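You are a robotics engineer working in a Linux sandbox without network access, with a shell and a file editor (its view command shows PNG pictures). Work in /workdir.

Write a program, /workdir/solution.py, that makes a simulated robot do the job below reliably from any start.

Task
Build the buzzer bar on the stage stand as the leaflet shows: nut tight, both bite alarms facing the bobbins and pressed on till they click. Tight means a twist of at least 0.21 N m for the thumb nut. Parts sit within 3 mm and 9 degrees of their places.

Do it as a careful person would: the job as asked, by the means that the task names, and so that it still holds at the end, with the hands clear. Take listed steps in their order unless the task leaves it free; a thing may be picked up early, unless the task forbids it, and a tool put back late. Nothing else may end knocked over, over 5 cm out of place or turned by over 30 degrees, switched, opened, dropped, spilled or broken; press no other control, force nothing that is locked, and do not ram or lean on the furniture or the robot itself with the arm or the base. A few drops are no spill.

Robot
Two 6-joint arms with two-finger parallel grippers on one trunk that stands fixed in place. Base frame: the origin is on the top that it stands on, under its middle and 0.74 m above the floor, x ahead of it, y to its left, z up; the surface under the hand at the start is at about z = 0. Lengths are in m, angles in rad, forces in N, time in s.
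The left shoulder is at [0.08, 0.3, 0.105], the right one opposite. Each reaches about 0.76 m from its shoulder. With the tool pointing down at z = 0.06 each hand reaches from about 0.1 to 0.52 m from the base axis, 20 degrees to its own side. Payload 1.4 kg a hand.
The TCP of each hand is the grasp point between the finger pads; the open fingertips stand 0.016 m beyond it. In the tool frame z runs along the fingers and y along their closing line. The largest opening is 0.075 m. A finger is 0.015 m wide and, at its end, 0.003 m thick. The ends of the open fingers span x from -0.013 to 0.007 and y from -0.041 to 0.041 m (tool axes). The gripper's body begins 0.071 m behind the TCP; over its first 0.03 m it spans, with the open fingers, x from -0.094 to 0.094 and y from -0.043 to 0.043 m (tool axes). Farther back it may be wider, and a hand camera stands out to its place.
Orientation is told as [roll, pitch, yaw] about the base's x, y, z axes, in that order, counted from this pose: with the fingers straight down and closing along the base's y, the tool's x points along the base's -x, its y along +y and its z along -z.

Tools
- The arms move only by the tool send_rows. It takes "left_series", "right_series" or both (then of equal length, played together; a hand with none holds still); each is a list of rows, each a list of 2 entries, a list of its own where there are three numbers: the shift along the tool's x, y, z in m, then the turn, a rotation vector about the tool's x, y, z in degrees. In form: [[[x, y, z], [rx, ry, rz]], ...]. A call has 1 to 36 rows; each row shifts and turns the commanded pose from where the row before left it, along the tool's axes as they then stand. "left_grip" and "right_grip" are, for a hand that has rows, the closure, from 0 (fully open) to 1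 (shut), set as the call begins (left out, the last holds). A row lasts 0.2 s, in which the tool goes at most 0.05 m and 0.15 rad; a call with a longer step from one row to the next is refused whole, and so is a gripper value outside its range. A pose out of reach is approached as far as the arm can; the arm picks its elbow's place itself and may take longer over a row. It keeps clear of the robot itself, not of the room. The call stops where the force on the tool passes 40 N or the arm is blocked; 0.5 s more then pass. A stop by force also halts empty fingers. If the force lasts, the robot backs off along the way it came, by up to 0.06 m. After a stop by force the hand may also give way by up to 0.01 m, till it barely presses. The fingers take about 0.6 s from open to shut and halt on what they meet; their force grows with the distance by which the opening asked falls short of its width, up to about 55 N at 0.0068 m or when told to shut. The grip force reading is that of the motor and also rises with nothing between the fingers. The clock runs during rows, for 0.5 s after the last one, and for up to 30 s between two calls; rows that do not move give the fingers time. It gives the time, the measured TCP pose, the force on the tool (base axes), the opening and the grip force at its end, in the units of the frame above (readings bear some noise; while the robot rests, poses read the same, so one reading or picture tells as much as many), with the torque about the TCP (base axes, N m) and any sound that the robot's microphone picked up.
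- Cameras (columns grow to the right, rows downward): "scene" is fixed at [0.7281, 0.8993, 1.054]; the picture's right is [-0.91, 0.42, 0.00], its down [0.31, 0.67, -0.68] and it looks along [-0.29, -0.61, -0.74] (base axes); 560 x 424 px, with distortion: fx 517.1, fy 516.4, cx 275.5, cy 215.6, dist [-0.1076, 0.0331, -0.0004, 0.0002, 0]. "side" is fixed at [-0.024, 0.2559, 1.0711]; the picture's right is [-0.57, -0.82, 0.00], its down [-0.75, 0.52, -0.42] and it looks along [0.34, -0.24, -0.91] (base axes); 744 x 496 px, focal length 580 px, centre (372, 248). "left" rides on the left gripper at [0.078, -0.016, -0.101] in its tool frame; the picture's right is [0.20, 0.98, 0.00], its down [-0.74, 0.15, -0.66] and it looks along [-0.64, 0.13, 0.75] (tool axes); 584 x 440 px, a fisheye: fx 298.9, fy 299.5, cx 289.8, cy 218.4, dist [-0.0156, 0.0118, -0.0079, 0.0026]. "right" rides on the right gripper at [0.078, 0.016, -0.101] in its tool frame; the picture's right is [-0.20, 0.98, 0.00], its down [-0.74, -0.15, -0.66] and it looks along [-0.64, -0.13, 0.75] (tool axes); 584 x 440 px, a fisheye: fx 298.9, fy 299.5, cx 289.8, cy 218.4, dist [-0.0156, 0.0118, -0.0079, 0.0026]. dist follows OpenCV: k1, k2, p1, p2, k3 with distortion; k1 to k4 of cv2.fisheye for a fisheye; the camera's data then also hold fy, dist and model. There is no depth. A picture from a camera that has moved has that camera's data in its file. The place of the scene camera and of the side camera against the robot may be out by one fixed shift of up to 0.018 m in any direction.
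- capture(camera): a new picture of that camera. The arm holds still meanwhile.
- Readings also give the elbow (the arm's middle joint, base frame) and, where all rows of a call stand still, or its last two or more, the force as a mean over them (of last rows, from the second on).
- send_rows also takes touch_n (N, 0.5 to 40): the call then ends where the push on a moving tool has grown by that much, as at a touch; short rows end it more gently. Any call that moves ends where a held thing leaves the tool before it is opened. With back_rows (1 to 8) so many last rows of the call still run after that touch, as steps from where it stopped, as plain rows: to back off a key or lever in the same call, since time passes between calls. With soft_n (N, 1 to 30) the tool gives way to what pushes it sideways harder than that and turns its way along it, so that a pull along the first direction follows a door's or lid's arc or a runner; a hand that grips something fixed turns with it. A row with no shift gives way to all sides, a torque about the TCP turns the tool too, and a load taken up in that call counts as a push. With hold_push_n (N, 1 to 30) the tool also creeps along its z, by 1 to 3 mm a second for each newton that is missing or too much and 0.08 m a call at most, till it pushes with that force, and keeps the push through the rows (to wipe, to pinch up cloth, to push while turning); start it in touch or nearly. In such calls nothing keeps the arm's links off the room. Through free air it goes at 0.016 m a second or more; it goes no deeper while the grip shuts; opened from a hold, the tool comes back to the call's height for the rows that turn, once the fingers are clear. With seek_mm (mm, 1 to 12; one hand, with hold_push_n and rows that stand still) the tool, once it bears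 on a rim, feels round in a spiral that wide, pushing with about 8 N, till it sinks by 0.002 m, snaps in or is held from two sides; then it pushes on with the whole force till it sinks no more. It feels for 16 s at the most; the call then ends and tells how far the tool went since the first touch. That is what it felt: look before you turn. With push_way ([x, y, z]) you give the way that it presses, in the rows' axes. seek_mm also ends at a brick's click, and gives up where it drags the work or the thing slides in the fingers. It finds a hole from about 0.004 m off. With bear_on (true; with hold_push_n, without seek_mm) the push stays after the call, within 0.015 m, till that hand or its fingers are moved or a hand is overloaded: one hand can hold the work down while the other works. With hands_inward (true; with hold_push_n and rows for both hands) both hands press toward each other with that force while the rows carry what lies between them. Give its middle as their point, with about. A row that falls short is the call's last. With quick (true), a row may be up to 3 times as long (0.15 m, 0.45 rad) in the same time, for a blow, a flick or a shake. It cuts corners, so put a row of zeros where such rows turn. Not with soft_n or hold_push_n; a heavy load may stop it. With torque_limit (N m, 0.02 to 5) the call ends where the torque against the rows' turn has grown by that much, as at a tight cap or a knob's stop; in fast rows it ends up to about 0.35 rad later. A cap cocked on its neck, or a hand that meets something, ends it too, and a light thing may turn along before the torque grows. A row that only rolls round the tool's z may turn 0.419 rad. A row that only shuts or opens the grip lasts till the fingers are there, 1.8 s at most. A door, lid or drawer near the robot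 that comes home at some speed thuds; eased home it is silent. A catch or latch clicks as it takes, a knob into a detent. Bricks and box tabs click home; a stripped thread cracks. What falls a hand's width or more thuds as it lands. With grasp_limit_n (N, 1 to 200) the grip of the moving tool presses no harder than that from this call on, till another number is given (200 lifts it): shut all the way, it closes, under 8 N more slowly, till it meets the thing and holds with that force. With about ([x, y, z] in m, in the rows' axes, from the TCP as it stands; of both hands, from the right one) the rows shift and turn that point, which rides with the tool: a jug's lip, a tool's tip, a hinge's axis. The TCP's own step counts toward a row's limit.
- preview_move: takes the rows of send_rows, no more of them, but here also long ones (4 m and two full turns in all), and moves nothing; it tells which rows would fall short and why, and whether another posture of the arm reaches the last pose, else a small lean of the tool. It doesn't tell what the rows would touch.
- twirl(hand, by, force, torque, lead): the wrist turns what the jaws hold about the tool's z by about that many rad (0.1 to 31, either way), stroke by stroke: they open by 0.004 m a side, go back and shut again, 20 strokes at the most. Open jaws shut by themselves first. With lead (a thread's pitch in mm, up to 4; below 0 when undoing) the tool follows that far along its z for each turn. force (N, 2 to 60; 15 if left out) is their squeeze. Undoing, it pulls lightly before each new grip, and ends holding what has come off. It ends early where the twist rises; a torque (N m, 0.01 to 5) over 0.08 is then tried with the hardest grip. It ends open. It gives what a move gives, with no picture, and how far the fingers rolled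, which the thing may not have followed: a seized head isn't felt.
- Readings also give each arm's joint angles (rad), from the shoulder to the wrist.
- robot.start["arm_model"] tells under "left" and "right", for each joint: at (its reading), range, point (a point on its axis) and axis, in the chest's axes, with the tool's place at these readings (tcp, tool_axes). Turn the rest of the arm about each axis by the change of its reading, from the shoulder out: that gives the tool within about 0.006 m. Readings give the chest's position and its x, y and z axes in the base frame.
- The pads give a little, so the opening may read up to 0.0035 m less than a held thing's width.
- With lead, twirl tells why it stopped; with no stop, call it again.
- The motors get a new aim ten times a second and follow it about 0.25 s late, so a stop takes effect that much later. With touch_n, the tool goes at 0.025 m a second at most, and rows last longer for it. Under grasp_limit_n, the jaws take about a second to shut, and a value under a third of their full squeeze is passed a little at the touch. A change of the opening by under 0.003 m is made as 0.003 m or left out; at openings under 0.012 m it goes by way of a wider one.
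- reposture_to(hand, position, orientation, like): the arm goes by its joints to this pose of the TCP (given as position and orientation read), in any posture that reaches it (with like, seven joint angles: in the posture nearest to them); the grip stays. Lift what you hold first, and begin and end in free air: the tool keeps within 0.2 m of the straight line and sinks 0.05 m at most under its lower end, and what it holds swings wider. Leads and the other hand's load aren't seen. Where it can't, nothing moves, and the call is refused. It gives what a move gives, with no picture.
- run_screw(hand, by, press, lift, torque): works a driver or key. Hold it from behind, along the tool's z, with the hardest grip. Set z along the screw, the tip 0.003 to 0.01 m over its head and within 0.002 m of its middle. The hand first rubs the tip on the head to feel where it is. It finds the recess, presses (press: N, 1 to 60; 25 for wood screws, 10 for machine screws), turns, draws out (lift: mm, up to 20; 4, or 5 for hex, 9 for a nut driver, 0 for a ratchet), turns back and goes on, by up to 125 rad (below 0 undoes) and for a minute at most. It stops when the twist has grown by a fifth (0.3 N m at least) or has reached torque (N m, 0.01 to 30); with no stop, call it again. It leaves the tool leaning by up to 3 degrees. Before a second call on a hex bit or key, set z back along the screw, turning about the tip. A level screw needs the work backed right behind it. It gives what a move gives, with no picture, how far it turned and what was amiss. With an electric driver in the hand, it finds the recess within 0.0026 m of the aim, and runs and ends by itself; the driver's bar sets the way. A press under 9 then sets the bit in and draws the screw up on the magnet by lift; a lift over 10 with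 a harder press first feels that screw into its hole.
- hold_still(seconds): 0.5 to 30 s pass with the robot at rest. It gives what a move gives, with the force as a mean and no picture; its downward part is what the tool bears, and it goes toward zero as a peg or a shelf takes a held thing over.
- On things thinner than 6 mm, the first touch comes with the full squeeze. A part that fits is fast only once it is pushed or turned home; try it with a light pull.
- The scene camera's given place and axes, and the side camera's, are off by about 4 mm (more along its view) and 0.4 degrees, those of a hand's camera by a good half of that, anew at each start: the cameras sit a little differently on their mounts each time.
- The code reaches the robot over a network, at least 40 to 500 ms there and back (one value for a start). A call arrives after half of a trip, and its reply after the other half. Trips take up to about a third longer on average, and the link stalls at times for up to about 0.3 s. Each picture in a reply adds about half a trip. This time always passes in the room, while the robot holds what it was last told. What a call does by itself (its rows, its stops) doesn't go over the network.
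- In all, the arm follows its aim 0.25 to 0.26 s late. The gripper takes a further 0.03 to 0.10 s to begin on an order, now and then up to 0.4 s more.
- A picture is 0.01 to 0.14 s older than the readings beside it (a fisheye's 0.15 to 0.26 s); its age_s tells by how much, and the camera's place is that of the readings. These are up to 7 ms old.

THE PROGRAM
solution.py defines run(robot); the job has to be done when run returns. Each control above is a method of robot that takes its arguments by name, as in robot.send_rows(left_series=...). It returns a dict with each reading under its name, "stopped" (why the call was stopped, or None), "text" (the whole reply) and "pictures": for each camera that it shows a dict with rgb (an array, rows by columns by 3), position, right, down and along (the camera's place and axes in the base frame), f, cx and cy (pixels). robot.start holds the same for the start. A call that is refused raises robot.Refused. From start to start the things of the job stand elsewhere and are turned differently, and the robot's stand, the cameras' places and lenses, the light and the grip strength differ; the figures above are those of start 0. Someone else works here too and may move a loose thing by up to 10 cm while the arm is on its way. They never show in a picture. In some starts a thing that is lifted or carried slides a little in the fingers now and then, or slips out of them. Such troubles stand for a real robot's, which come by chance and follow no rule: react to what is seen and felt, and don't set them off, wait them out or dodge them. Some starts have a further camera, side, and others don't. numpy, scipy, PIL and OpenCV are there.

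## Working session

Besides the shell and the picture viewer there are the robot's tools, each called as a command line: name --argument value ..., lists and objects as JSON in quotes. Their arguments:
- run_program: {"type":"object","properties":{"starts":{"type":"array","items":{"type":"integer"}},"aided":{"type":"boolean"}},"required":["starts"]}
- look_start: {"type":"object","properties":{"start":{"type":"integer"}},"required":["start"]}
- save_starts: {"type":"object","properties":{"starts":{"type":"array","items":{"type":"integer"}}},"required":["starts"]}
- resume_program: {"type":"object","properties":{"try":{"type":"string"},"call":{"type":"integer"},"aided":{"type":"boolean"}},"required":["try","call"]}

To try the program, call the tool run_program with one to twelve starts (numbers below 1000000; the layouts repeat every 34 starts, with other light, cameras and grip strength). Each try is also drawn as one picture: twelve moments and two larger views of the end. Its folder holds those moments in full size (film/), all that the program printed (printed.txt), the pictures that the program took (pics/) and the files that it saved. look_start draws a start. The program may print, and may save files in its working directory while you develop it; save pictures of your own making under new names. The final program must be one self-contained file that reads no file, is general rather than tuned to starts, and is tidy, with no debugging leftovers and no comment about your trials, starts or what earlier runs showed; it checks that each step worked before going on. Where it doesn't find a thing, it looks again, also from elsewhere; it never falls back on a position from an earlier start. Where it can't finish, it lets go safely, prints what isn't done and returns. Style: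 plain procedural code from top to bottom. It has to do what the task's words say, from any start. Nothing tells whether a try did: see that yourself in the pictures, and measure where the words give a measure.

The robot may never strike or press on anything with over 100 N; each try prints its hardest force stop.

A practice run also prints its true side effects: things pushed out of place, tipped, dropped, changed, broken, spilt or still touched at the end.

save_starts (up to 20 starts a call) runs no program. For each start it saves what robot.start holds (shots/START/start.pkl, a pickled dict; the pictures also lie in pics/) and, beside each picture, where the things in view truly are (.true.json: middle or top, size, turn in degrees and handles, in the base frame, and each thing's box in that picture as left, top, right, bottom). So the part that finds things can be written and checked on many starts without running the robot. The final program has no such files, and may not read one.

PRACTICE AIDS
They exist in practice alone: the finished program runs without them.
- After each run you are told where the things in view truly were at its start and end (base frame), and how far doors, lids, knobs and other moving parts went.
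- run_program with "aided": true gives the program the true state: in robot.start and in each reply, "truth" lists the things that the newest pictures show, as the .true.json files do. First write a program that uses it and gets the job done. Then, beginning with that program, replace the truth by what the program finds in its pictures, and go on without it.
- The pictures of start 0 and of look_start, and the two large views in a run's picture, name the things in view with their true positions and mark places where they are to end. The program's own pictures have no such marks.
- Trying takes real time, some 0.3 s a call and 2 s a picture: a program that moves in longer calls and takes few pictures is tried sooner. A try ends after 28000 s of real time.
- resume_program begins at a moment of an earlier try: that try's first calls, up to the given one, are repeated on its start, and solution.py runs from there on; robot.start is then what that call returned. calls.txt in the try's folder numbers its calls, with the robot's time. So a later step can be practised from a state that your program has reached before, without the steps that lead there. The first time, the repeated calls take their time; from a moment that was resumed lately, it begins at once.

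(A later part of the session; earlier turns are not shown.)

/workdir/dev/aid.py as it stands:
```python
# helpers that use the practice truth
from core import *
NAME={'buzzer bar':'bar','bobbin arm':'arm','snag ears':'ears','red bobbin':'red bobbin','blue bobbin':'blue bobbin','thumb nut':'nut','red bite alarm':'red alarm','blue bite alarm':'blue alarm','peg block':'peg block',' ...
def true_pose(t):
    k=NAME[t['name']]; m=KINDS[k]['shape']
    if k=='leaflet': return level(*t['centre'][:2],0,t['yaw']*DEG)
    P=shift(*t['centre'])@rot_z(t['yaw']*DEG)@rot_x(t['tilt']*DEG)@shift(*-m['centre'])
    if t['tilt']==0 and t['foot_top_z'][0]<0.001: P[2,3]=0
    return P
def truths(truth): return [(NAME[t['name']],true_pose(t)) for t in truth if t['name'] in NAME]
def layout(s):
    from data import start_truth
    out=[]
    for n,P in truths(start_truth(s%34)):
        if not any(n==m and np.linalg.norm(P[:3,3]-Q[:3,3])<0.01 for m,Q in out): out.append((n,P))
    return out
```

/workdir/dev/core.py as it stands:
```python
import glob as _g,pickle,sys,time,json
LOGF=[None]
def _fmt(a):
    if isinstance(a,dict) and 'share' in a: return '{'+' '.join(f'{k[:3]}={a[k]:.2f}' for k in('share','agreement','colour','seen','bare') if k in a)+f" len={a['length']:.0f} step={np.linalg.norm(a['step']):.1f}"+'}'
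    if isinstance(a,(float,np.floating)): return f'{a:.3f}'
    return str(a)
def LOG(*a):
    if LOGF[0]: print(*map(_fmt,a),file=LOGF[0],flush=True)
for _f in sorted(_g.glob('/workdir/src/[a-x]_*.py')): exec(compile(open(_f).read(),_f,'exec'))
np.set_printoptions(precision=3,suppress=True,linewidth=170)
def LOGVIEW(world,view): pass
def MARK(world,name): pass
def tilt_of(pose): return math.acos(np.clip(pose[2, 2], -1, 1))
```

```bash
cd /workdir; cat src/j_grips* src/k_steps*
```

```text
# ---------------------------------------------------------------- ways to hold the things

def grips(point, width, yaws, pitches, effort, seats=True, depth=3, askew=((0, 0),), most=math.pi):
    """Tool poses in a thing's frame that pinch it at a point (mm), from above or pitched about the closing line,
    which lies along y at yaw 0. The point lies at a depth past the TCP, or as deep as the table lets it.
    Askew grips are off the square by turns about the tool's x and z. Grips that don't seat, or that are pitched
    by more than the most, only bring a thing nearer."""
    found = []
    for yaw, pitch, (lean, twist) in itertools.product(*(np.array(angles) * DEG for angles in (yaws, pitches, askew))):
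        sin, cos = math.sin(pitch), math.cos(pitch)
        low = 16 - (point[2] - 1.2 - 5.3 * abs(sin)) / cos if cos > 0.3 else 0
        pad = shift(-5 * sin * MM * (low > depth), 0, -max(low, depth) * MM)
        found.append(dict(pose=level(*np.array(point) * MM, yaw) @ rot_y(-pitch) @ DOWN @ rot_x(lean) @ rot_z(twist) @ pad,
                          width=width * MM * (1 + 0.4 * math.hypot(lean, twist)), seats=seats and abs(pitch) < most, askew=math.hypot(lean, twist),
                          effort=effort + (1.0 if low > depth else 0.6) * sin ** 2 + 6 * math.hypot(lean, twist)))
    return found


def toppled_grips(name, tilt, point, *more):
    """Grips on a thing that lies tilted (degrees about x, then y), at a point in its own frame."""
    rest = lying(KINDS[name]["shape"], *tilt)
    found = grips(carry(rest, [np.array(point) * MM])[0] / MM, *more, seats=False, depth=7)
    return [dict(grip, pose=inv(rest) @ grip["pose"]) for grip in found]


def all_grips():
    leaning, steep, round_about, across = range(-45, 46, 5), range(-114, 115, 6), range(-140, 141, 7), (90, 270)
    bar = grips((0, 0, 6.4), 28.6, (0, 180), leaning, 0)
    for s in (-1, 1):
        bar += grips((85 * s, -30, 30), 9.8, across, leaning[::2], 1.5, False)
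        bar += grips((40 * s, -12.4, 6.4), 12.8, (-27.7 * s, 180 - 27.7 * s), leaning[::2], 0.5, False)
    arm = grips((0, 0, 3.4), 25.6, across, leaning, 0) + grips((0, -30, 3.4), 9.4, across, leaning[::2], 0.5, False)
    arm += grips((0, -58, 3.4), 18.8, [y + a for y in across for a in (-45, -22, 0, 22, 45)], leaning[::2], 0.8, False)
    arm += [grip for x in (-13, 13) for grip in grips((x, 0, 3.4), 25.6, (0, 180), leaning[::2], 2.0, False)]
    for s in (-1, 1):
        arm += toppled_grips("arm", (0, 90 * s), (-7 * s, 0, 3.8), 7.3, across, (-30, -15, 0, 15, 30), 1.0)
    arm += toppled_grips("arm", (-164, 0), (0, -27, 3.5), 9.4, across, (-30, -15, 0, 15, 30), 1.0)
    arm += toppled_grips("arm", (-164, 0), (0, -58, 4), 18.6, across, (-30, -15, 0, 15, 30), 1.2)
    ears = [grip for z in (40, 65, 90) for grip in grips((0, 24, z), 41.2, across, range(-56, 57, 7), z / 200)]
    for s in (-1, 1):
        ears += grips((18 * s, 24, 80), 5.2, (0, 180), range(-56, 57, 14), 1.5, False)
        ears += [grip for z in (45, 85) for grip in grips((18 * s, 24, z), 5.2, (0, 180), steep, 2.5, False, 9)]
    ears += [grip for z in (25, 65, 88) for grip in grips((0, 24, z), 41.2, across, steep, 1.5, False, 12)]
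    ears += grips((0, -2, 3.4), 25.4, across, steep, 1.5, False, 10) + grips((0, 21, 3.4), 47, across, steep, 1.5, False, 10)
    alarm = [grip for z in (28, 40, 52) for grip in grips((0, 0, z), 41.4, across, round_about, abs(z - 40) / 100, most=1.0)]
    alarm += [grip for z in (24, 40, 56) for grip in grips((0, 6, z), 41.4, across, round_about[::2], 0.5, False, 10)]
    alarm += grips((0, 2, 7), 21.4, across, round_about[::2], 1.2, False, 10)
    alarm += grips((0, 5, 40), 41.4, across, range(-135, 136, 15), 0.3, False, 10,
                   [(a * k, b * k) for a in (-12, 0, 12) for b in (-12, 0, 12) for k in (1, 1.8) if a or b])
    alarm += grips((0, 0, 26), 27.4, (0, 180), round_about, 1.5, False, 8) + grips((0, 0, 57), 27.4, (0, 180), round_about, 2.0, False, 10)
    bobbin = grips((0, 0, 17), 19.2, (0,), round_about, 0) + grips((0, 0, 15), 19.2, (0,), range(-90, 91, 4), 0.5, depth=11)
    return {"bar": bar, "arm": arm, "ears": ears, "nut": grips((0, 0, 6.5), 29.4, (0,), leaning, 0),
            "red alarm": alarm, "blue alarm": alarm, "red bobbin": bobbin, "blue bobbin": bobbin}


GRIPS = all_grips()
STAND_OFF = 0.04
LIFT = 0.02
REGRIP = 1.2
SITE = model([block("table", -125, 125, -115, 45, 0, 100, edges=False)])
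SLACKS = (0.022, 0.014, 0.009)


def rests_for(world, thing):
    """The ways in which a thing may be put down. One that has fallen over may be left lying for a while."""
    rest = rest_of(thing, pose_of(world, thing))[0]
    return [thing["rests"][k] for k in (*range(thing["steady"]), *({rest, thing["usual"]} if rest >= thing["usual"] else ()))]


def backed(tools, distance):
    """Tool poses drawn back from a grip, along the fingers and, unless one of them is under the other, as much upward."""
    out = tools.copy()
    out[..., :3, 3] += distance * unit(UP * np.clip(1.5 - 2 * np.abs(tools[..., 2, 1:2]), 0, 1) - tools[..., :3, 2])
    return out


def lifted(poses, height):
    return shift(0, 0, height) @ poses


def strains(arm, thing, choice, poses, rise):
    """How hard it is for an arm to hold a thing, to lift it by so much and to draw back empty:
    for each of some poses that differ only in place and yaw, for each of their twins, and for each of a choice of grips."""
    tools = twins(thing, poses)[:, :, None] @ np.array([grip["pose"] for grip in choice])
    first, costs = tools[0].reshape(-1, 4, 4), np.full(tools.shape[:3], np.inf)
    lowest = np.min([heights(FINGERS[1], first), heights(PALMS[arm["hand"]], first) - 0.008], axis=0)
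    open_to = np.broadcast_to((lowest > -0.001).reshape(tools.shape[1:3]), costs.shape)
    tools = tools[open_to]
    margin = np.min([joints_to(arm, at)[1] for at in (tools, backed(tools, STAND_OFF), lifted(tools, rise))], axis=0)
    costs[open_to] = np.where(margin > 0.05, 0.03 / np.maximum(margin - 0.02, 0.01), np.inf)
    return costs


def elbow_room(arm, others, thing, pose, grip, rise):
    """The room round a hand that takes or leaves a thing at a pose, and the opening that leaves the most.
    What lies just under the fingertips only has to stay untouched."""
    tool = pose @ grip["pose"]
    around = joined(others, hulls([(thing["shape"], lifted(pose, 0.005), -0.005)]))
    empty = joints_to(arm, np.array([tool] + [backed(lifted(tool, 0.005), d) for d in np.linspace(0, STAND_OFF, 4)]))[0]
    full = joints_to(arm, np.array([tool, lifted(tool, 0.005), lifted(tool, rise / 2), lifted(tool, rise)]))[0]

    def least(q, scene, opening):
        spare = room(arm, q, scene, opening, floor=np.r_[0.001, [FAR] * (len(q) - 1)])
        return spare[1:].min() if spare[0] > (-0.002 if thing["holder"] else 0.0003) else -1

    best = (-1, OPEN)
    for slack in SLACKS:
        if slack / 2 + 0.004 > best[0]:
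            best = max(best, (min(least(empty, around, grip["width"] + slack), slack / 2 + 0.004), grip["width"] + slack))
    return best[0] > 0 and min(best[0], least(full, others, grip["width"])), best[1]


def setbacks(arm, thing, tools):
    """A cost for tool poses like those in which an arm has failed with a thing."""
    costs = np.zeros(len(tools))
    for hand, failed in thing["failures"]:
        between = inv(failed) @ tools
        alike = (np.linalg.norm(between[:, :3, 3], axis=1) < 0.03) & (np.trace(between, axis1=1, axis2=2) > 3.85)
        costs += 0.7 * alike * (hand == arm["hand"])
    return costs


def holds(world, thing, pose, rise, seating=False, more=()):
    """For each arm and grip, or for those that hold it now, the best way to hold a thing at a pose or at one of its twins."""
    found, arms, choice = [], list(world["arms"].values()), GRIPS[thing["name"]]
    if thing["holder"]:
        arms = [world["arms"][thing["holder"]]]
        choice = [dict(arms[0]["grip"], pose=inv(thing["pose"]), effort=0)]
    for arm in arms:
        others = scene_for(world, arm, [thing], other_arm=False, more=more)
        for grip, costs in zip(choice, strains(arm, thing, choice, pose[None], rise)[0].T):
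            costs = costs + setbacks(arm, thing, twins(thing, pose) @ grip["pose"])
            best = dict(cost=np.inf, arm=arm, grip=grip)
            for k in np.argsort(costs)[:12]:
                if costs[k] < best["cost"] - 0.25 and (grip["seats"] or not seating):
                    spare, opening = elbow_room(arm, others, thing, twins(thing, pose)[k], grip, rise)
                    cost = costs[k] + 0.002 / (spare - 0.001) - 0.14 if spare > 0.002 else np.inf
                    if cost < best["cost"]:
                        best.update(cost=cost, pose=twins(thing, pose)[k], opening=opening)
            found.append(best)
    return found


def costs_of(found):
    return np.array([hold["cost"] + hold["grip"]["effort"] / 2 for hold in found])


def free_places(world, thing, rest):
    """Random poses in which a thing would rest like this on the table near the stand, as clear of all else as can be had."""
    rng, stand = world["rng"], named(world, "stand")[0]["pose"]
    count = 1500 if thing["turns"] == 1 else 300 if rest[2, 2] > 0.9 else 600
    poses = rot_z(rng.uniform(-math.pi, math.pi, count))
    spots = np.c_[rng.uniform(-0.4, 0.4, count), rng.uniform(-0.3, 0.12, count), np.zeros(count)]
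    poses[:, :2, 3] = carry(stand, spots)[:, :2]
    poses = poses[(poses[:, 0, 3] > 0.1) & (np.abs(poses[:, 1, 3]) < 0.42)] @ rest
    spare = gaps(thing["shape"], poses, scene_for(world, world["arms"]["left"], [thing], False, [(SITE, stand, 0.0)]))
    return poses[spare >= min(0.03, np.percentile(spare, 94))]


def strains_at(world, thing, places):
    """For each of some arrays of poses on the table, all in one: how hard each arm finds each grip."""
    arms, choice = world["arms"].values(), GRIPS[thing["name"]]
    costs = np.vstack([np.hstack([strains(arm, thing, choice, poses, LIFT).min(1) for arm in arms]) for poses in places])
    return costs + [grip["effort"] / 2 for _ in arms for grip in choice]


def plan_righting(world, thing, takes):
    """A move that leaves a flat part, which lies on its side or back, rolled so far that it tips to the next better way of lying."""
    for roll in (25, 35, 45, 110, 125):
        if math.cos(roll * DEG) > thing["pose"][2, 2] + 0.3:
            places = [lifted(free_places(world, thing, lying(thing["shape"], 0, s * roll)), 0.007) for s in (-1, 1)]
            for place in np.vstack(places)[np.argsort((strains_at(world, thing, places) + costs_of(takes)).min(1))[:5]]:
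                drops = holds(world, thing, place, LIFT)
                costs = costs_of(takes) + costs_of(drops)
                if costs.min() < np.inf:
                    return takes[costs.argmin()], drops[costs.argmin()], False
    return None


def plan_for(world, thing, goal, rise, aside=False):
    """The next move on a thing's way to its seat: straight there, or to a place where it can be gripped anew.
    Gives how to take it, how to leave it, and whether that is at the seat."""
    takes, leaves = holds(world, thing, thing["pose"], LIFT), holds(world, thing, goal, rise, True)
    before, after = costs_of(takes), costs_of(leaves)
    if aside:
        after = np.minimum(after, 5)
    if thing["name"] == "arm" and thing["pose"][2, 2] < 0.5:
        return plan_righting(world, thing, takes)
    k = np.argmin(before + after)
    bound = np.inf if aside else before[k] + after[k]
    best = (takes[k], leaves[k], True) if bound < np.inf else None
    if bound < REGRIP + 0.8:
        return best
    places = [free_places(world, thing, rest) for rest in rests_for(world, thing)]
    there, holding = strains_at(world, thing, places), after
    for _ in range(3):
        onward = (there + holding).min(1) + REGRIP
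        holding = np.minimum(after, (there + onward[:, None]).min(0))
    totals, places = (there + before).min(1) + onward, np.vstack(places)
    for p in np.argsort(totals)[:8]:
        if totals[p] < bound - 0.3:
            drops = holds(world, thing, places[p], LIFT)
            first, second = before + costs_of(drops), holding + costs_of(drops)
            k = np.argmin(first)
            if first[k] + second.min() + REGRIP < bound:
                bound, best = first[k] + second.min() + REGRIP, (takes[k], drops[k], False)
    return best


# ---------------------------------------------------------------- the leaflet's steps
# Each: the part, the step whose part bears it, its place on that part, how far above that the post ends,
# and how far above it the part stops till it is turned or pressed home (mm).

STEPS = [
    ("bar", None, (0, 0, 62), 29, 0),
    ("nut", None, (0, 0, 76), 15, 8),
    ("arm", 0, (-85, -30, 14), 30, 0),
    ("arm", 0, (85, -30, 14), 30, 0),
    ("ears", 0, (-85, -30, 22.3), 21.7, 1),
    ("ears", 0, (85, -30, 22.3), 21.7, 1),
    ("red alarm", 0, (-85, -30, 30.4), 13.6, 3),
    ("blue alarm", 0, (85, -30, 30.4), 13.6, 3),
    ("red bobbin", 2, (0, -58, 8), 20, 0),
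    ("blue bobbin", 3, (0, -58, 8), 20, 0),
]
HOVER = 0.014
```

```bash
cd /workdir; sed -n 1,270p src/l_work*
```

```text
# ---------------------------------------------------------------- picking up and putting down

SQUEEZE = 35


def face_right(world, thing):
    """Takes an alarm as turned about, if that is what its front has shown."""
    if thing["facing"] < -0.3:
        LOG("FLIP", thing["name"], thing["facing"])
        reframe(world, thing, rot_z(math.pi))
        thing["facing"] *= -1


def aim_error(arm, tool):
    step = to_step(inv(tool_of(arm)) @ tool)
    return np.linalg.norm(step[:3]) + 0.03 * np.linalg.norm(step[3:])


def attach(world, arm, thing, grip):
    """Notes that a thing is in a hand, where the closing fingers have centred it and, as far as they can, squared it."""
    tool = tool_of(arm)
    follows = adjoint(inv(tool)) @ (twist_of(world, thing) - arm_twist(world, arm, tool_of))
    off = to_step(inv(tool) @ thing["pose"] @ grip["pose"]) * [1, 0, 1, 0, 1, 0]
    spread = np.r_[np.array([0.8, 0.4, 0.6]) * MM, np.array([1.0, 1.5, 1.5]) * DEG] + grip["askew"] * np.array([0.005] * 3 + [0.6, 0.2, 0.6])
    put(world, thing, from_step(off) @ inv(grip["pose"]), spread, shift(0, 0, 0.008), follows, arm["hand"])
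    arm.update(load=thing, grip=grip, held=arm["opening"], studied=False)


def lose(world, arm):
    """Notes that the thing in a hand has left it for somewhere below."""
    thing = arm["load"]
    pose = pose_of(world, thing)
    put(world, thing, level(*pose[:2, 3], 0, yaw_of(pose)), np.r_[[0.005] * 2, 0.0002, 0.005, 0.005, 0.2], shift(*pose[:2, 3]))
    thing.update(sure=False, sights=0, fallen=True)
    arm["load"] = None
    LOG("LOST", thing["name"])


def holding(world, arm):
    if arm["load"] and arm["opening"] < 0.6 * arm["held"]:
        lose(world, arm)
    return arm["load"] is not None


def look_at_load(world, arm):
    """Looks how a thing sits in the hand, where it may have slid. Tells whether it is still there."""
    if holding(world, arm):
        look(world, arm)
    return arm["load"] is not None


def pick_up(world, thing, hold):
    """Takes a thing from the table, checking its place on the way. Tells whether it is lifted in the hand."""
    arm, grip = hold["arm"], hold["grip"]
    reframe(world, thing, inv(thing["pose"]) @ hold["pose"])
    planned = thing["pose"] @ grip["pose"]
    LOG("PICK", thing["name"], arm["hand"], hold["cost"], hold["opening"], grip["askew"], to_step(grip["pose"]), planned[:3, 3])
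    if not go(world, arm, joints_to(arm, backed(planned, STAND_OFF))[0], min(hold["opening"], OPEN)):
        return False
    for distance in (0.016, 0.006):
        look(world, arm)
        tool = thing["pose"] @ grip["pose"]
        change = to_step(inv(planned) @ tool)
        if not just_seen(world, thing):
            thing.update(sights=min(thing["sights"], 1))
        if not just_seen(world, thing) or np.linalg.norm(change[:3]) > 0.008 or np.linalg.norm(change[3:]) > 0.2:
            LOG("pick: not there", change)
            return False
        if not glide(world, arm, backed(tool, distance), 1.0, 0.008):
            return False
    for trim in (0.8, 0.6, 0.6):
        if trim == 0.8 or aim_error(arm, tool) > 0.0012:
            glide(world, arm, tool, trim)
    LOG("at grip", to_step(inv(tool) @ tool_of(arm)) * 1000, world["reply"][arm["hand"] + "_ft_force"])
    if aim_error(arm, tool) < 0.004:
        send(world, arm, [], 0.0, grasp_limit_n=SQUEEZE)
        LOG("closed", arm["opening"] * 1000, grip["width"] * 1000, world["reply"][arm["hand"] + "_finger_force"])
        if -0.0045 - 0.02 * grip["askew"] < arm["opening"] - grip["width"] < 0.004 + 0.02 * grip["askew"] and arm["opening"] > 0.001:
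            attach(world, arm, thing, grip)
            look(world, arm)
            glide(world, arm, lifted(tool, LIFT))
            return holding(world, arm)
    let_go(world, arm, hold["opening"])
    loosen(world, thing, *play_of(thing, 3))
    return False


def let_go(world, arm, opening):
    """Opens a hand and draws it back."""
    tool = tool_of(arm)
    send(world, arm, [], min(opening, OPEN))
    arm["load"] = None
    return glide(world, arm, backed(tool, STAND_OFF), pace=0.008, rest=2)


def anywhere(world, arm):
    """A way to leave the thing in a hand on the table, as near as can be; if the fingers are in the way, from just above it."""
    thing = arm["load"]
    now, grip, usual = pose_of(world, thing), dict(pose=inv(thing["pose"])), rests_for(world, thing)
    for rests, height, most in ((usual, 0.0, 0.6), (usual, 0.003, 1.0), (thing["rests"], 0.003, 1.0), (usual, 0.008, 2.0),
                                (thing["rests"], 0.02, np.inf)):
        places = [lifted(free_places(world, thing, rest), height) for rest in rests]
        places = np.vstack([poses[strains(arm, thing, [grip], poses, LIFT).min((1, 2)) < most] for poses in places])
        turn = np.array([np.linalg.norm(to_step(inv(now) @ place)[3:]) for place in places])
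        for k in np.argsort(np.linalg.norm(places[:, :2, 3] - now[:2, 3], axis=1) + 0.1 * turn)[:40]:
            hold = holds(world, thing, places[k], LIFT)[0]
            if hold["cost"] < most:
                return hold
    return None


def put_down(world, arm, places=()):
    """Sets the thing in a hand on the table, at one of some poses if it can. Tells whether the hand is empty."""
    thing = arm["load"]
    for attempt, place in enumerate([*places, None, None, None, None]):
        hold = None if place is None else holds(world, thing, place, LIFT)[0]
        hold = hold if hold and hold["cost"] < np.inf else anywhere(world, arm)
        LOG("PUT", thing["name"], hold and hold["pose"][:3, 3])
        arrived = hold is not None and go(world, arm, joints_to(arm, lifted(hold["pose"], LIFT) @ inv(thing["pose"]))[0])
        if not (look_at_load(world, arm) if attempt < 3 else holding(world, arm)):
            return True
        tool = hold["pose"] @ inv(thing["pose"]) if arrived else None
        if arrived and aim_error(arm, lifted(tool, LIFT)) < 0.025 and glide(world, arm, lifted(tool, 0.006), 1.0):
            glide(world, arm, lifted(tool, -0.0015), 0.8, 0.003)
            if holding(world, arm):
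                release(world, arm, hold)
            return True
        if not holding(world, arm):
            return True
    return False


def release(world, arm, hold):
    """Lets go of a thing that is on the table, and looks how it has come to rest."""
    thing = arm["load"]
    pose = pose_of(world, thing)
    rest, twin = rest_of(thing, hold["pose"])
    flat = pose @ inv(hold["pose"]) @ twin @ inv(thing["rests"][rest])
    LOG("down", to_step(inv(hold["pose"]) @ pose) * 1000, world["reply"][arm["hand"] + "_ft_force"])
    lay(world, thing, rest, [*flat[:2, 3], yaw_of(flat)], twist_of(world, thing), pose[:3, 3] + UP, 0.002)
    let_go(world, arm, hold["opening"])
    look(world, arm)
    thing["sights"] = thing["sights"] if just_seen(world, thing) else 0


# ---------------------------------------------------------------- fitting a part on its post

def seat_of(world, step):
    return step["on"]["pose"] @ shift(*step["at"])


def off_seat(world, step, thing):
    """The shift and turn from a part's seat to the part."""
    return to_step(inv(seat_of(world, step)) @ pose_of(world, thing))


def tool_over(world, step, thing, height, wiggle=np.zeros(6)):
    return seat_of(world, step) @ shift(0, 0, height) @ from_step(wiggle) @ inv(thing["pose"])


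def line_up(world, arm, step, watched):
    """Brings the hole of the part in a hand just over the end of its post, with the other hand's camera if that watches.
    Gives up if the part is not seen to sit in the fingers about as thought."""
    thing, top, since = arm["load"], step["top"], world["looks"]
    for height in (0.005, 0.002):
        if watched:
            loosen(world, thing, *play_of(thing, 0.7))
            arm["studied"] = False
        if not look_at_load(world, arm):
            return False
        if watched:
            look(world, partner(world, arm))
        tool = tool_over(world, step, thing, top + height)
        if thing["last"] <= since or thing["facing"] < -0.3 or aim_error(arm, tool) > 0.03:
            LOG("ASKEW", thing["last"] > since, thing["facing"], aim_error(arm, tool))
            return False
        if not glide(world, arm, tool, 1.0, rest=2):
            return False
        LOG("lined", off_seat(world, step, thing) * 1000)
    for _ in range(5):
        if np.hypot(*off_seat(world, step, thing)[:2]) < 0.0007:
            break
        glide(world, arm, tool_over(world, step, thing, top + 0.002), 0.6)
        LOG("lined", off_seat(world, step, thing) * 1000)
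    return holding(world, arm)


def lower(world, arm, step, heights, most):
    """Lowers a part through heights over its seat till it lags by the most allowed. Tells how high it got."""
    thing = arm["load"]
    for height in heights:
        moved_on = glide(world, arm, tool_over(world, step, thing, height), pace=0.0025, rest=0)
        if not holding(world, arm):
            return np.inf
        off = off_seat(world, step, thing)
        LOG("lower", height * 1000, off * 1000, world["reply"][arm["hand"] + "_ft_force"])
        if not moved_on or off[2] - height > most:
            break
    return off[2]


def slide_on(world, arm, step, reach):
    """Slides the part in a hand down its post, and wiggles it so far where it sticks. Tells whether it gets to its stop."""
    thing, height = arm["load"], step["top"] + 0.002
    for _ in range(4):
        height = lower(world, arm, step, np.r_[np.arange(height - 0.005, step["stop"], -0.004), step["stop"] - 0.002], 0.003)
        if height < step["stop"] + 0.003 or height == np.inf:
            break
        for a in np.arange(1, 9) * math.pi / 4:
            wiggle = np.r_[math.cos(a) * reach, math.sin(a) * reach, 0, 0, 0, math.sin(2 * a) * 0.05]
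            glide(world, arm, tool_over(world, step, thing, height - 0.003, wiggle), rest=0)
            LOG("wiggle", off_seat(world, step, thing) * 1000, world["reply"][arm["hand"] + "_ft_force"])
            if not holding(world, arm):
                return False
            if off_seat(world, step, thing)[2] < height - 0.002:
                break
        else:
            return False
        height = off_seat(world, step, thing)[2]
    return height < step["stop"] + 0.003


def sits(world, arm, step, watched):
    """Looks whether the part in a hand has gone down its post, and has not just tipped or slid in the fingers."""
    thing = arm["load"]
    loosen(world, thing, *play_of(thing, 0.7))
    arm["studied"] = False
    for onlooker in [arm, partner(world, arm)][:1 + watched]:
        look(world, onlooker)
        off = off_seat(world, step, thing)
        LOG("SITS", thing["name"], just_seen(world, thing), off[:3] * 1000, off[3:] / DEG)
        if just_seen(world, thing) and np.hypot(*off[:2]) < 0.003 and off[2] < step["stop"] + 0.004 and np.hypot(*off[3:5]) < 0.2:
            return True
    return False


def note_seated(world, step, lean, height=0.0):
    """Notes that a part is on its seat, or so high above it, where it may lean by some degrees."""
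    pose = seat_of(world, step) @ shift(0, 0, height)
    spread = np.r_[np.array([0.3, 0.3, 0.5 + 0.2 * lean]) * MM, np.array([lean, lean, 2.0]) * DEG]
    put(world, step["part"], pose, spread, pose, twist_of(world, step["on"]))
    step["part"].update(seat=step, last=0, fallen=False)


def confirm(world, step, since=0):
    """Looks till a part has been seen on its seat since a given look. Tells whether it has."""
    thing = step["part"]
    for attempt in range(4):
        if attempt:
            middle = carry(thing["pose"], [thing["shape"]["centre"]])
            arm = go_look(world, list(world["arms"].values()), middle, lambda sharp: sharp ** 2, (0.18, 0.26))
            if arm:
                look(world, arm)
        off = off_seat(world, step, thing)
        LOG("SEATED", thing["name"], thing["last"] > since, off[:3] * 1000, off[3:] / DEG)
        if thing["last"] > since and np.hypot(*off[:2]) < 0.004 + 0.001 * attempt and -0.004 < off[2] < step["stop"] + 0.004:
            return True
    return False


def fit_on(world, arm, step):
    """Puts the part in a hand on its post and lets go. Tells whether it got there; if not, the hand may still hold it."""
    thing = arm["load"]
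    for reach in (0.002, 0.003, 0.004):
        face_right(world, thing)
        hold = holds(world, thing, seat_of(world, step), step["top"] + HOVER)[0]
        LOG("FIT", thing["name"], hold["cost"])
        if hold["cost"] == np.inf:
```

```bash
cd /workdir; sed -n 271,600p src/l_work*; cat src/m_run*
```

```text
            return False
        reframe(world, thing, inv(hold["pose"]) @ seat_of(world, step))
        for part in world["things"]:
            if part["seat"]:
                loosen(world, part, *play_of(part, 0.5))
        above, home = tool_over(world, step, thing, step["top"] + HOVER), tool_over(world, step, thing, 0)
        if not go(world, arm, joints_to(arm, above)[0]) or not holding(world, arm):
            return False
        watched = watch(world, arm, [above, home, backed(home, STAND_OFF)])
        if line_up(world, arm, step, watched):
            MARK(world, "lined")
            above, world["clicked"] = lifted(tool_of(arm), HOVER), False
            down = slide_on(world, arm, step, reach) and (world["clicked"] or sits(world, arm, step, watched))
            if down and ("alarm" not in thing["name"] or press_home(world, arm, step)):
                note_seated(world, step, 0.7 if step["stop"] > 0.002 else 3.5, step["stop"] * (thing["name"] == "nut"))
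                let_go(world, arm, hold["opening"])
                look(world, partner(world, arm) if watched else arm)
                return True
        if holding(world, arm):
            glide(world, arm, above, rest=2)
        if not holding(world, arm):
            return False
        loosen(world, thing, *play_of(thing, 1))
        arm["studied"] = False
        look(world, arm)
    return False


def press_home(world, arm, step):
    """Presses the alarm in a hand down its post, harder and harder till it clicks. Tells whether it did."""
    thing = arm["load"]
    send(world, arm, [], 0.0, grasp_limit_n=200)
    for depth in np.arange(0.002, 0.046, 0.003):
        if world["clicked"] or not holding(world, arm) or world["reply"][arm["hand"] + "_ft_force"][2] > 34:
            break
        if not glide(world, arm, tool_over(world, step, thing, -depth), rest=2):
            break
        LOG("press", depth, off_seat(world, step, thing) * 1000, world["reply"][arm["hand"] + "_ft_force"])
    if holding(world, arm):
        glide(world, arm, tool_over(world, step, thing, off_seat(world, step, thing)[2] - 0.001))
    return world["clicked"] and holding(world, arm)


# ---------------------------------------------------------------- tightening the nut

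NUT_OPENING = 0.046
FIRM = 0.38


def nut_stroke(world, step):
    """The arm, and its tool poses told from the nut's seat, for the longest clockwise stroke with little lean."""
    offers, yaws = [], np.arange(44, -44, -1) * 0.14
    for arm in world["arms"].values():
        scene = scene_for(world, arm, [step["part"]], other_arm=False)
        for grip in GRIPS["nut"]:
            tools = seat_of(world, step) @ shift(0, 0, 0.003) @ rot_z(yaws) @ grip["pose"]
            q, margin = joints_to(arm, tools)
            free = np.flatnonzero((margin > 0.1) & (room(arm, q, scene, NUT_OPENING) > 0.001))
            for run in np.split(free, np.flatnonzero(np.diff(free) > 1) + 1):
                run = run[np.cumsum(joints_to(arm, lifted(tools[run], 0.025))[1] > 0.05) > 0][:23]
                offers.append((len(run) - 40 * grip["effort"], arm, inv(seat_of(world, step)) @ tools[run]))
    return max(offers, key=lambda offer: offer[0])[1:]


def sweep(world, arm, tools, **more):
    return send(world, arm, tool_at(arm["hand"], joints_to(arm, tools)[0]), **more)


def wring(world, arm, step, start):
    """Turns the nut on by small steps till it resists firmly. Tells the greatest twist that was read."""
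    most = 0.0
    for angle in np.arange(1, 11) * 0.03:
        sweep(world, arm, (seat_of(world, step) @ rot_z(-angle) @ start)[None], rest=3)
        lever = tool_of(arm)[:3, 3] - seat_of(world, step)[:3, 3]
        twist = world["reply"][arm["hand"] + "_ft_torque"][2] + np.cross(lever, world["reply"][arm["hand"] + "_ft_force"])[2]
        most = max(most, twist)
        LOG("wring", angle, yaw_of(tool_of(arm) @ inv(seat_of(world, step) @ start)), twist, arm["opening"], world["reply"][arm["hand"] + "_finger_force"])
        if most > FIRM + 0.12:
            break
    return most


def tighten(world, step):
    """Turns the nut down stroke by stroke. Tells whether it ends on the bar with a firm twist."""
    nut, (arm, tools) = step["part"], nut_stroke(world, step)
    LOG("STROKE", arm["hand"], len(tools), tilt_of(tools[0] @ DOWN) / DEG)
    make_way(world, arm, seat_of(world, step) @ tools[::5])
    if not go(world, arm, joints_to(arm, lifted(seat_of(world, step) @ tools[0], 0.025))[0], NUT_OPENING):
        return False
    look(world, arm)
    glide(world, arm, seat_of(world, step) @ tools[0])
    snug = tight = False
    for stroke in range(40):
        send(world, arm, [], 0.0, grasp_limit_n=200)
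        if snug:
            MARK(world, "snug")
            snug = tight = wring(world, arm, step, tools[0]) > FIRM
        else:
            snug = not sweep(world, arm, seat_of(world, step) @ tools[1:], torque_limit=0.25)
        here = np.argmin([aim_error(arm, tool) for tool in seat_of(world, step) @ tools])
        LOG("turned", stroke, here, world["reply"][arm["hand"] + "_ft_force"], world["reply"][arm["hand"] + "_ft_torque"])
        send(world, arm, [arm["aim"]] * 3 + list(tool_at(arm["hand"], joints_to(arm, seat_of(world, step) @ tools[here::-1])[0])), NUT_OPENING)
        loosen(world, nut, np.array([0, 0, 0.0007, 0, 0, 0]), nut["pose"])
        nut["pose"] = nut["pose"] @ shift(0, 0, -0.00125 * 0.14 * here / (2 * math.pi))
        if snug or stroke % 5 == 4:
            note_seated(world, named(world, "bar")[0]["seat"], 0.7 if tight else 3.5)
            look(world, arm)
            LOG("NUT", off_seat(world, step, nut) * 1000)
        if tight:
            break
    glide(world, arm, lifted(seat_of(world, step) @ tools[0], 0.025))
    return tight and off_seat(world, step, nut)[2] < 0.002


# ---------------------------------------------------------------- the job

def loose_parts(world):
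    return [thing for thing in world["things"] if thing["name"] in GRIPS and not thing["seat"] and not thing["holder"]]


def carry_out(world, thing, plan, step):
    """Does one planned move, and remembers where it fails. Tells whether it seated the part."""
    take, leave, seating = plan
    arm, tools = take["arm"], [hold["pose"] @ hold["grip"]["pose"] for hold in (take, leave)]
    make_way(world, arm, tools)
    taken = pick_up(world, thing, take)
    if taken and seating and fit_on(world, arm, step):
        return True
    stuck = not taken or aim_error(arm, lifted(tools[0], LIFT)) < 0.015
    if thing["sure"] and (seating or not taken):
        thing["failures"].append((arm["hand"], tools[0 if stuck else 1]))
    if holding(world, arm):
        put_down(world, arm, [leave["pose"]] * (not seating) + [take["pose"]] * bool(stuck))
    return False


def move_aside(world, thing, steps):
    step = next(step for step in steps if step["part"] is thing)
    for _ in range(3):
        if thing["holder"] or not survey(world, [thing], 20):
            return False
        face_right(world, thing)
        plan = plan_for(world, thing, step["nominal"], step["top"] + HOVER, aside=True)
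        if plan is None:
            return False
        carry_out(world, thing, plan, step)
        if np.linalg.norm(thing["pose"][:2, 3] - plan[1]["pose"][:2, 3]) < 0.02:
            return True
    return False


def unblock(world, thing, step, steps):
    """Moves aside the loose part that is most in the way of taking a thing or of seating it."""
    stuck = np.isinf(costs_of(holds(world, thing, thing["pose"], LIFT)).min())
    pose, rise = (thing["pose"], LIFT) if stuck else (step["nominal"], step["top"] + HOVER)
    offers = []
    for other in loose_parts(world):
        if other is not thing and other["pose"] is not None and np.linalg.norm(other["pose"][:2, 3] - pose[:2, 3]) < 0.22:
            apart = np.linalg.norm(other["pose"][:2, 3] - pose[:2, 3])
            without = dict(world, things=[t for t in world["things"] if t is not other])
            offers.append((min(costs_of(holds(without, thing, pose, rise, not stuck)).min(), 5) + apart, other))
    return any(move_aside(world, other, steps) for _, other in sorted(offers, key=lambda offer: offer[0])[:2])


def assign_parts(world):
    """The leaflet's steps with the parts that they take, of a pair each to the nearer side."""
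    stand, leaflet = named(world, "stand")[0], named(world, "leaflet")[0]
    if (inv(stand["pose"]) @ leaflet["pose"])[1, 3] < 0:
        reframe(world, stand, rot_z(math.pi))
    steps = []
    for name, on, at, top, stop in STEPS:
        free = [thing for thing in named(world, name) if not any(thing is step["part"] for step in steps)]
        part = min(free, key=lambda thing: 0 if thing["pose"] is None else (inv(stand["pose"]) @ thing["pose"])[0, 3])
        at = np.array(at) * MM
        steps.append(dict(part=part, on=stand if on is None else steps[on]["part"], at=at, top=top * MM,
                          stop=stop * MM, nominal=(stand["pose"] if on is None else steps[on]["nominal"]) @ shift(*at)))
    return steps


def clear_site(world, steps):
    """Moves aside the parts that the growing set would hem in, or that would be in the way of its building."""
    for number, step in enumerate(steps[1:], 1):
        thing = step["part"]
        built = [(earlier["part"]["shape"], earlier["nominal"], 0.0) for earlier in steps[:number]]
        if thing["sure"] and np.linalg.norm(thing["pose"][:2, 3] - steps[0]["nominal"][:2, 3]) < 0.25:
            now, later = (costs_of(holds(world, thing, thing["pose"], LIFT, more=more)).min() for more in ((), built))
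            in_way = gaps(thing["shape"], np.array([lifted(thing["pose"], up) for up in (0, 0.03, 0.06, 0.09)]), hulls(built)).min() < 0.012
            LOG("site", thing["name"], now, later, in_way)
            if (in_way or later > min(now + 0.7, 3)) and not move_aside(world, thing, steps):
                unblock(world, thing, step, steps)
                move_aside(world, thing, steps)


def fell_on_post(world, step):
    """Whether a part that slipped out right over its post is seen to have slid down it."""
    thing = step["part"]
    if thing["sure"] or "alarm" in thing["name"] or np.hypot(*off_seat(world, step, thing)[:2]) > 0.006:
        return False
    note_seated(world, step, 3.5, step["stop"] * (thing["name"] == "nut"))
    return True


def do_step(world, step, steps):
    """Finds a step's part and fits it, with as many moves as it takes. Tells whether it is seen to be in its place."""
    thing = step["part"]
    for _ in range(14):
        if not all([put_down(world, arm) for arm in world["arms"].values() if holding(world, arm)]):
            return False
        survey(world, [part for part in loose_parts(world) if not part["sure"]], 4)
        if overdue(world) or not survey(world, [thing], 26):
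            return False
        face_right(world, thing)
        plan = plan_for(world, thing, seat_of(world, step), step["top"] + HOVER)
        if plan is None:
            LOG("no plan", thing["name"])
            thing["sights"] = 0
            unblock(world, thing, step, steps)
        elif carry_out(world, thing, plan, step) or fell_on_post(world, step):
            for earlier in steps if "alarm" in thing["name"] else ():
                if earlier["part"]["seat"] and earlier is not step and (earlier["at"][:2] == step["at"][:2]).all():
                    note_seated(world, earlier, 0.7)
            if confirm(world, step):
                return thing["name"] != "nut" or tighten(world, step) or tighten(world, step)
            thing.update(seat=None, sure=False, sights=0, fallen=True)
    return False


def get_ready(world):
    for arm in world["arms"].values():
        rise(world, arm)
    for _ in range(2):
        forget(world)
        for arm in world["arms"].values():
            look(world, arm)
    survey(world, world["things"], 12)
    ready = survey(world, [thing for thing in world["things"] if thing["name"] != "peg block"], 36)
    for thing in named(world, "leaflet") + named(world, "stand"):
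        thing["sights"] += 4
    return ready


def build(world):
    """Does the leaflet's steps in their order, and checks the whole set at the end. Tells what is left undone."""
    if not get_ready(world):
        return ["the whole set; not found: " + ", ".join(t["name"] for t in world["things"] if not t["sure"])]
    steps = assign_parts(world)
    clear_site(world, steps)
    for number, step in enumerate(steps):
        if not do_step(world, step, steps):
            return [later["part"]["name"] for later in steps[number:]]
    undone, since = [], world["looks"]
    for step in steps:
        thing = step["part"]
        if not confirm(world, step, since):
            if "bobbin" in thing["name"]:
                thing.update(seat=None, sure=False, sights=0, fallen=True)
            if thing["seat"] or not do_step(world, step, steps):
                undone.append(thing["name"] + " (not seen in its place)")
    return undone


def stand_down(world):
    """Puts down whatever is still held and takes both hands clear."""
    for arm in world["arms"].values():
        if holding(world, arm):
            put_down(world, arm)
    for arm in world["arms"].values():
        go(world, arm, parked(arm))


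def run(robot):
    world = new_world(robot)
    try:
        undone = build(world)
    except robot.Refused as refusal:
        undone = [f"the rest of the set, since a move was refused: {refusal}"]
    stand_down(world)
    print("Not done: " + "; ".join(undone) if undone else "The buzzer bar is built.")
```

```bash
cd /workdir; cat dev/refind2.py; cat dev/harness.py | head -80; cat dev/devtail.txt; cat dev/build.py; ls runs/020_start111 | head -20
```

```text
# refind2.py run mark name views... : draws the best offer
from refind import *
run,mark,name=sys.argv[1:4]; LOGF[0]=open('/dev/null','w'); out=[]
for n in sys.argv[4:]:
    w,view,lost=staged(run,mark,n,name); clues=clues_left(w,view); C=camera_of(view['arm']); o=best_offer(w,view,clues,lost)
    if not o: print(n,None); continue
    P=o['fit']['pose']; sh=KINDS[name]['shape']; p=view['picture']
    print(n,o['clear'],'%.2f'%o['rank'],carry(C@P,[sh['centre']])[0],(C@P)[2,:3],core._fmt(o['fit']))
    im,warp=hand0.closeup(p,carry(P,[sh['centre']])[0],sh['size']*1.8,280,up=C[2,:3]); plain=im.copy()
    hand0.draw(im,p,sh,P,[],warp,(0,255,0) if o['clear'] else (255,128,0)); cv2.putText(plain,str(n),(4,14),0,0.5,(255,255,0)); out.append((plain,im))
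V.save(V.grid([r[0] for r in out]+[r[1] for r in out],len(out)))
# dev only: logging, checkpoints, comparison with the truth
import sys,os; sys.path.insert(0,'/workdir/dev')
import core
from core import *
from aid import truths,NAME
class Counted:
    def __init__(s,robot,n=0): s.r=robot; s.n=n; s.start=robot.start; s.Refused=robot.Refused; s.truth=None
    def __getattr__(s,k):
        f=getattr(s.r,k)
        def g(**a):
            s.n+=1; r=f(**a); s.truth=r.get('truth') or s.truth
            new={k:v for k,v in r.items() if not k.startswith(('left','right','chest')) and k not in('t','text','stopped','pictures','truth','taken') and not k.startswith('stopped')}
            if new: LOG('EXTRA',s.n,new)
            return r
        return g
LAST={}
def logview(world,view):
    arm=view['arm']; C=camera_of(arm); os.makedirs('views',exist_ok=True); R=world['robot']
    S=[(t['name'],pose_of(world,t),t['sure'],t['last']==world['looks']) for t in world['things'] if t['pose'] is not None]
    pic=dict(view['picture']); pic['rgb']=cv2.imencode('.png',pic['rgb'])[1]
    pickle.dump(dict(pic=pic,C=C,things=S,truth=R.truth,n=R.n,t=world['reply'].get('t'),hand=arm['hand'],tool=tool_of(arm),opening=arm['opening']),open(f"views/{world['looks']:03d}.pkl",'wb'))
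    if R.truth:
        for t in world['things']:
            if t['seat'] and t['last']==world['looks'] and t is [x['part'] for x in world['steps'] if x['part']['seat']][-1]:
                c=[x for x in R.truth if NAME.get(x['name'])==t['name']]
                if c:
                    x=min(c,key=lambda x:np.linalg.norm(x['centre']-t['pose'][:3,3])); LOG('   ON',t['name'],x['centre'],x['yaw'],x['tilt'],x['foot_top_z'],'est z',t['pose'][2,3]*1000)
    if R.truth and arm['load']:
        t=arm['load']; T=truths(R.truth); P=pose_of(world,t)
        ref=[x for x in named(world,'bar') if x is not t and x['seat']]
        c=[Q for n,Q in T if n==t['name']]
        if c:
            mid=[t['shape']['centre']]; Q=min(c,key=lambda Q:np.linalg.norm(Q[:3,3]-P[:3,3])); d=carry(P,mid)[0]-carry(Q,mid)[0]
            B=[Q for n,Q in T if n=='bar']; m=[KINDS['bar']['shape']['centre']]
            e=d-(carry(ref[0]['pose'],m)[0]-carry(B[0],m)[0]) if ref and B else d*np.nan
            LOG('   TRUTH',t['name'],'abs',d*1e3,'rel',e*1e3,'tilt',round(tilt_of(P)/DEG,1),round(tilt_of(Q)/DEG,1),'dyaw',round(wrap(yaw_of(P)-yaw_of(Q))/DEG,1))
def mark(world,name):
    R=world['robot']; os.makedirs('marks',exist_ok=True); LOG('MARK',name,R.n,world['reply'].get('t'))
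    strip=lambda t:{k:t.pop(k) for k in list(t) if k in('shape','rests') or isinstance(k,tuple)}
    kept=[strip(t) for t in world['things']+[world['probe']]]
    pickle.dump(dict(world,robot=None,reply={k:v for k,v in world['reply'].items() if k!='pictures'}),open(f'marks/{R.n}.pkl','wb'))
    for t,k in zip(world['things']+[world['probe']],kept): t.update(k)
core.LOGVIEW=logview; core.MARK=mark
def begin(robot):
    LOGF[0]=open('log.txt','w'); return new_world(Counted(robot))
def load(robot,folder,n):
    LOGF[0]=open('log.txt','w'); world=pickle.load(open(f'/workdir/runs/{folder}/marks/{n}.pkl','rb')); world['robot']=Counted(robot,n)
    for t in world['things']+[world['probe']]: t.update(KINDS[t['name']])
    return world
def job(world,upto=99):
    if 'steps' not in world:
        LOG('READY',get_ready(world)); world['steps']=assign_parts(world); mark(world,'ready')
    if not world.get('cleared'):
        clear_site(world,world['steps']); world['cleared']=True
    for k,step in enumerate(world['steps'][:upto]):
        if step['part']['seat']: continue
        mark(world,f'step {k} {step["part"]["name"]}')
        if not do_step(world,step,world['steps']): print('failed',k); LOG('FAILED',k); return
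    mark(world,'end')
import faulthandler
def watchdog(seconds): faulthandler.dump_traceback_later(seconds,exit=True)
_begin,_load=begin,load
def begin(robot,seconds=2700): watchdog(seconds); return _begin(robot)
def load(robot,folder,n,seconds=1800): watchdog(seconds); return _load(robot,folder,n)
import glob
def marks(run): return sorted(int(os.path.basename(f)[:-4]) for f in glob.glob(f'/workdir/runs/{run}/marks/*.pkl'))
def getw(run,n):
    world=pickle.load(open(f'/workdir/runs/{run}/marks/{n}.pkl','rb')); world.setdefault('leniency',0)
    for t in world['things']+[world['probe']]: t.update(KINDS[t['name']]); t.setdefault('fallen',False); t.setdefault('hint',None)
    return world


# ---- development logging
import faulthandler, os, pickle, time
np.set_printoptions(precision=3, suppress=True, linewidth=170)
LOGF = [None]
def tilt_of(pose): return math.acos(np.clip(pose[2, 2], -1, 1))
def _fmt(a):
    if isinstance(a,dict) and 'share' in a: return '{'+' '.join(f'{k[:3]}={a[k]:.2f}' for k in('share','agreement','colour','seen','bare') if k in a)+f" len={a['length']:.0f} step={np.linalg.norm(a['step']):.1f}"+'}'
    return f'{a:.3f}' if isinstance(a,(float,np.floating)) else str(a)
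def LOG(*a): print(*map(_fmt,a),file=LOGF[0],flush=True)
class Counted:
    def __init__(s,robot,n=0): s.r=robot; s.n=n; s.start=robot.start; s.Refused=robot.Refused; s.truth=None
    def __getattr__(s,k):
        f=getattr(s.r,k)
        def g(**a):
            s.n+=1; r=f(**a); s.truth=r.get('truth') or s.truth
            if r.get('heard'): LOG('HEARD',s.n,r['heard'])
            return r
        return g
def LOGVIEW(world,view):
    arm=view['arm']; os.makedirs('views',exist_ok=True); R=world['robot']
    S=[(t['name'],pose_of(world,t),t['sure'],t['last']==world['looks']) for t in world['things'] if t['pose'] is not None]
    pic=dict(view['picture']); pic['rgb']=cv2.imencode('.png',pic['rgb'])[1]
    pickle.dump(dict(pic=pic,C=camera_of(arm),things=S,truth=R.truth,n=R.n,t=world['reply'].get('t'),hand=arm['hand'],tool=tool_of(arm),opening=arm['opening']),open(f"views/{world['looks']:03d}.pkl",'wb'))
def MARK(world,name):
    R=world['robot']; os.makedirs('marks',exist_ok=True); LOG('MARK',name,R.n,world['reply'].get('t'),'look',world['looks'])
    strip=lambda t:{k:t.pop(k) for k in list(t) if k in('shape','rests') or isinstance(k,tuple)}
    kept=[strip(t) for t in world['things']+[world['probe']]]
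    pickle.dump(dict(world,robot=None,reply={k:v for k,v in world['reply'].items() if k!='pictures'}),open(f'marks/{R.n}.pkl','wb'))
    for t,k in zip(world['things']+[world['probe']],kept): t.update(k)
_do_step,_run=do_step,run
def do_step(world,step,steps):
    world['steps']=steps; MARK(world,'step '+step['part']['name']); done=_do_step(world,step,steps)
    if not done: MARK(world,'FAILED')
    return done
def run(robot):
    faulthandler.dump_traceback_later(4200,exit=True); LOGF[0]=open('log.txt','w'); _run(Counted(robot)); LOG('END cpu',time.process_time())
# src -> solution.py; "log" keeps the dev logging (not for the final program); further args are extra tails
import glob,re,sys,ast
text=open('/workdir/src/0_head.txt').read()+''.join(open(f).read() for f in sorted(glob.glob('/workdir/src/[a-x]_*.py')))
clean=re.sub(r'^ *(LOG|LOGVIEW|MARK)\(.*\n','',text,flags=re.M)
names=[n.name for n in ast.parse(clean).body if isinstance(n,ast.FunctionDef)]
print(len(clean.split('\n')),'lines; unused:',[n for n in names if len(re.findall(r'\b'+n+r'\b',clean))<2 and n!='run'],'twice:',{n for n in names if names.count(n)>1},'longest',max(map(len,clean.split('\n'))))
out=text+''.join(open('/workdir/dev/'+f).read() for f in ['devtail.txt']+sys.argv[2:]) if sys.argv[1:2]==['log'] else clean
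ast.parse(out); open('/workdir/solution.py','w').write(out)
calls.txt
film
film.png
log.txt
marks
pics
printed.txt
solution.py
views
```

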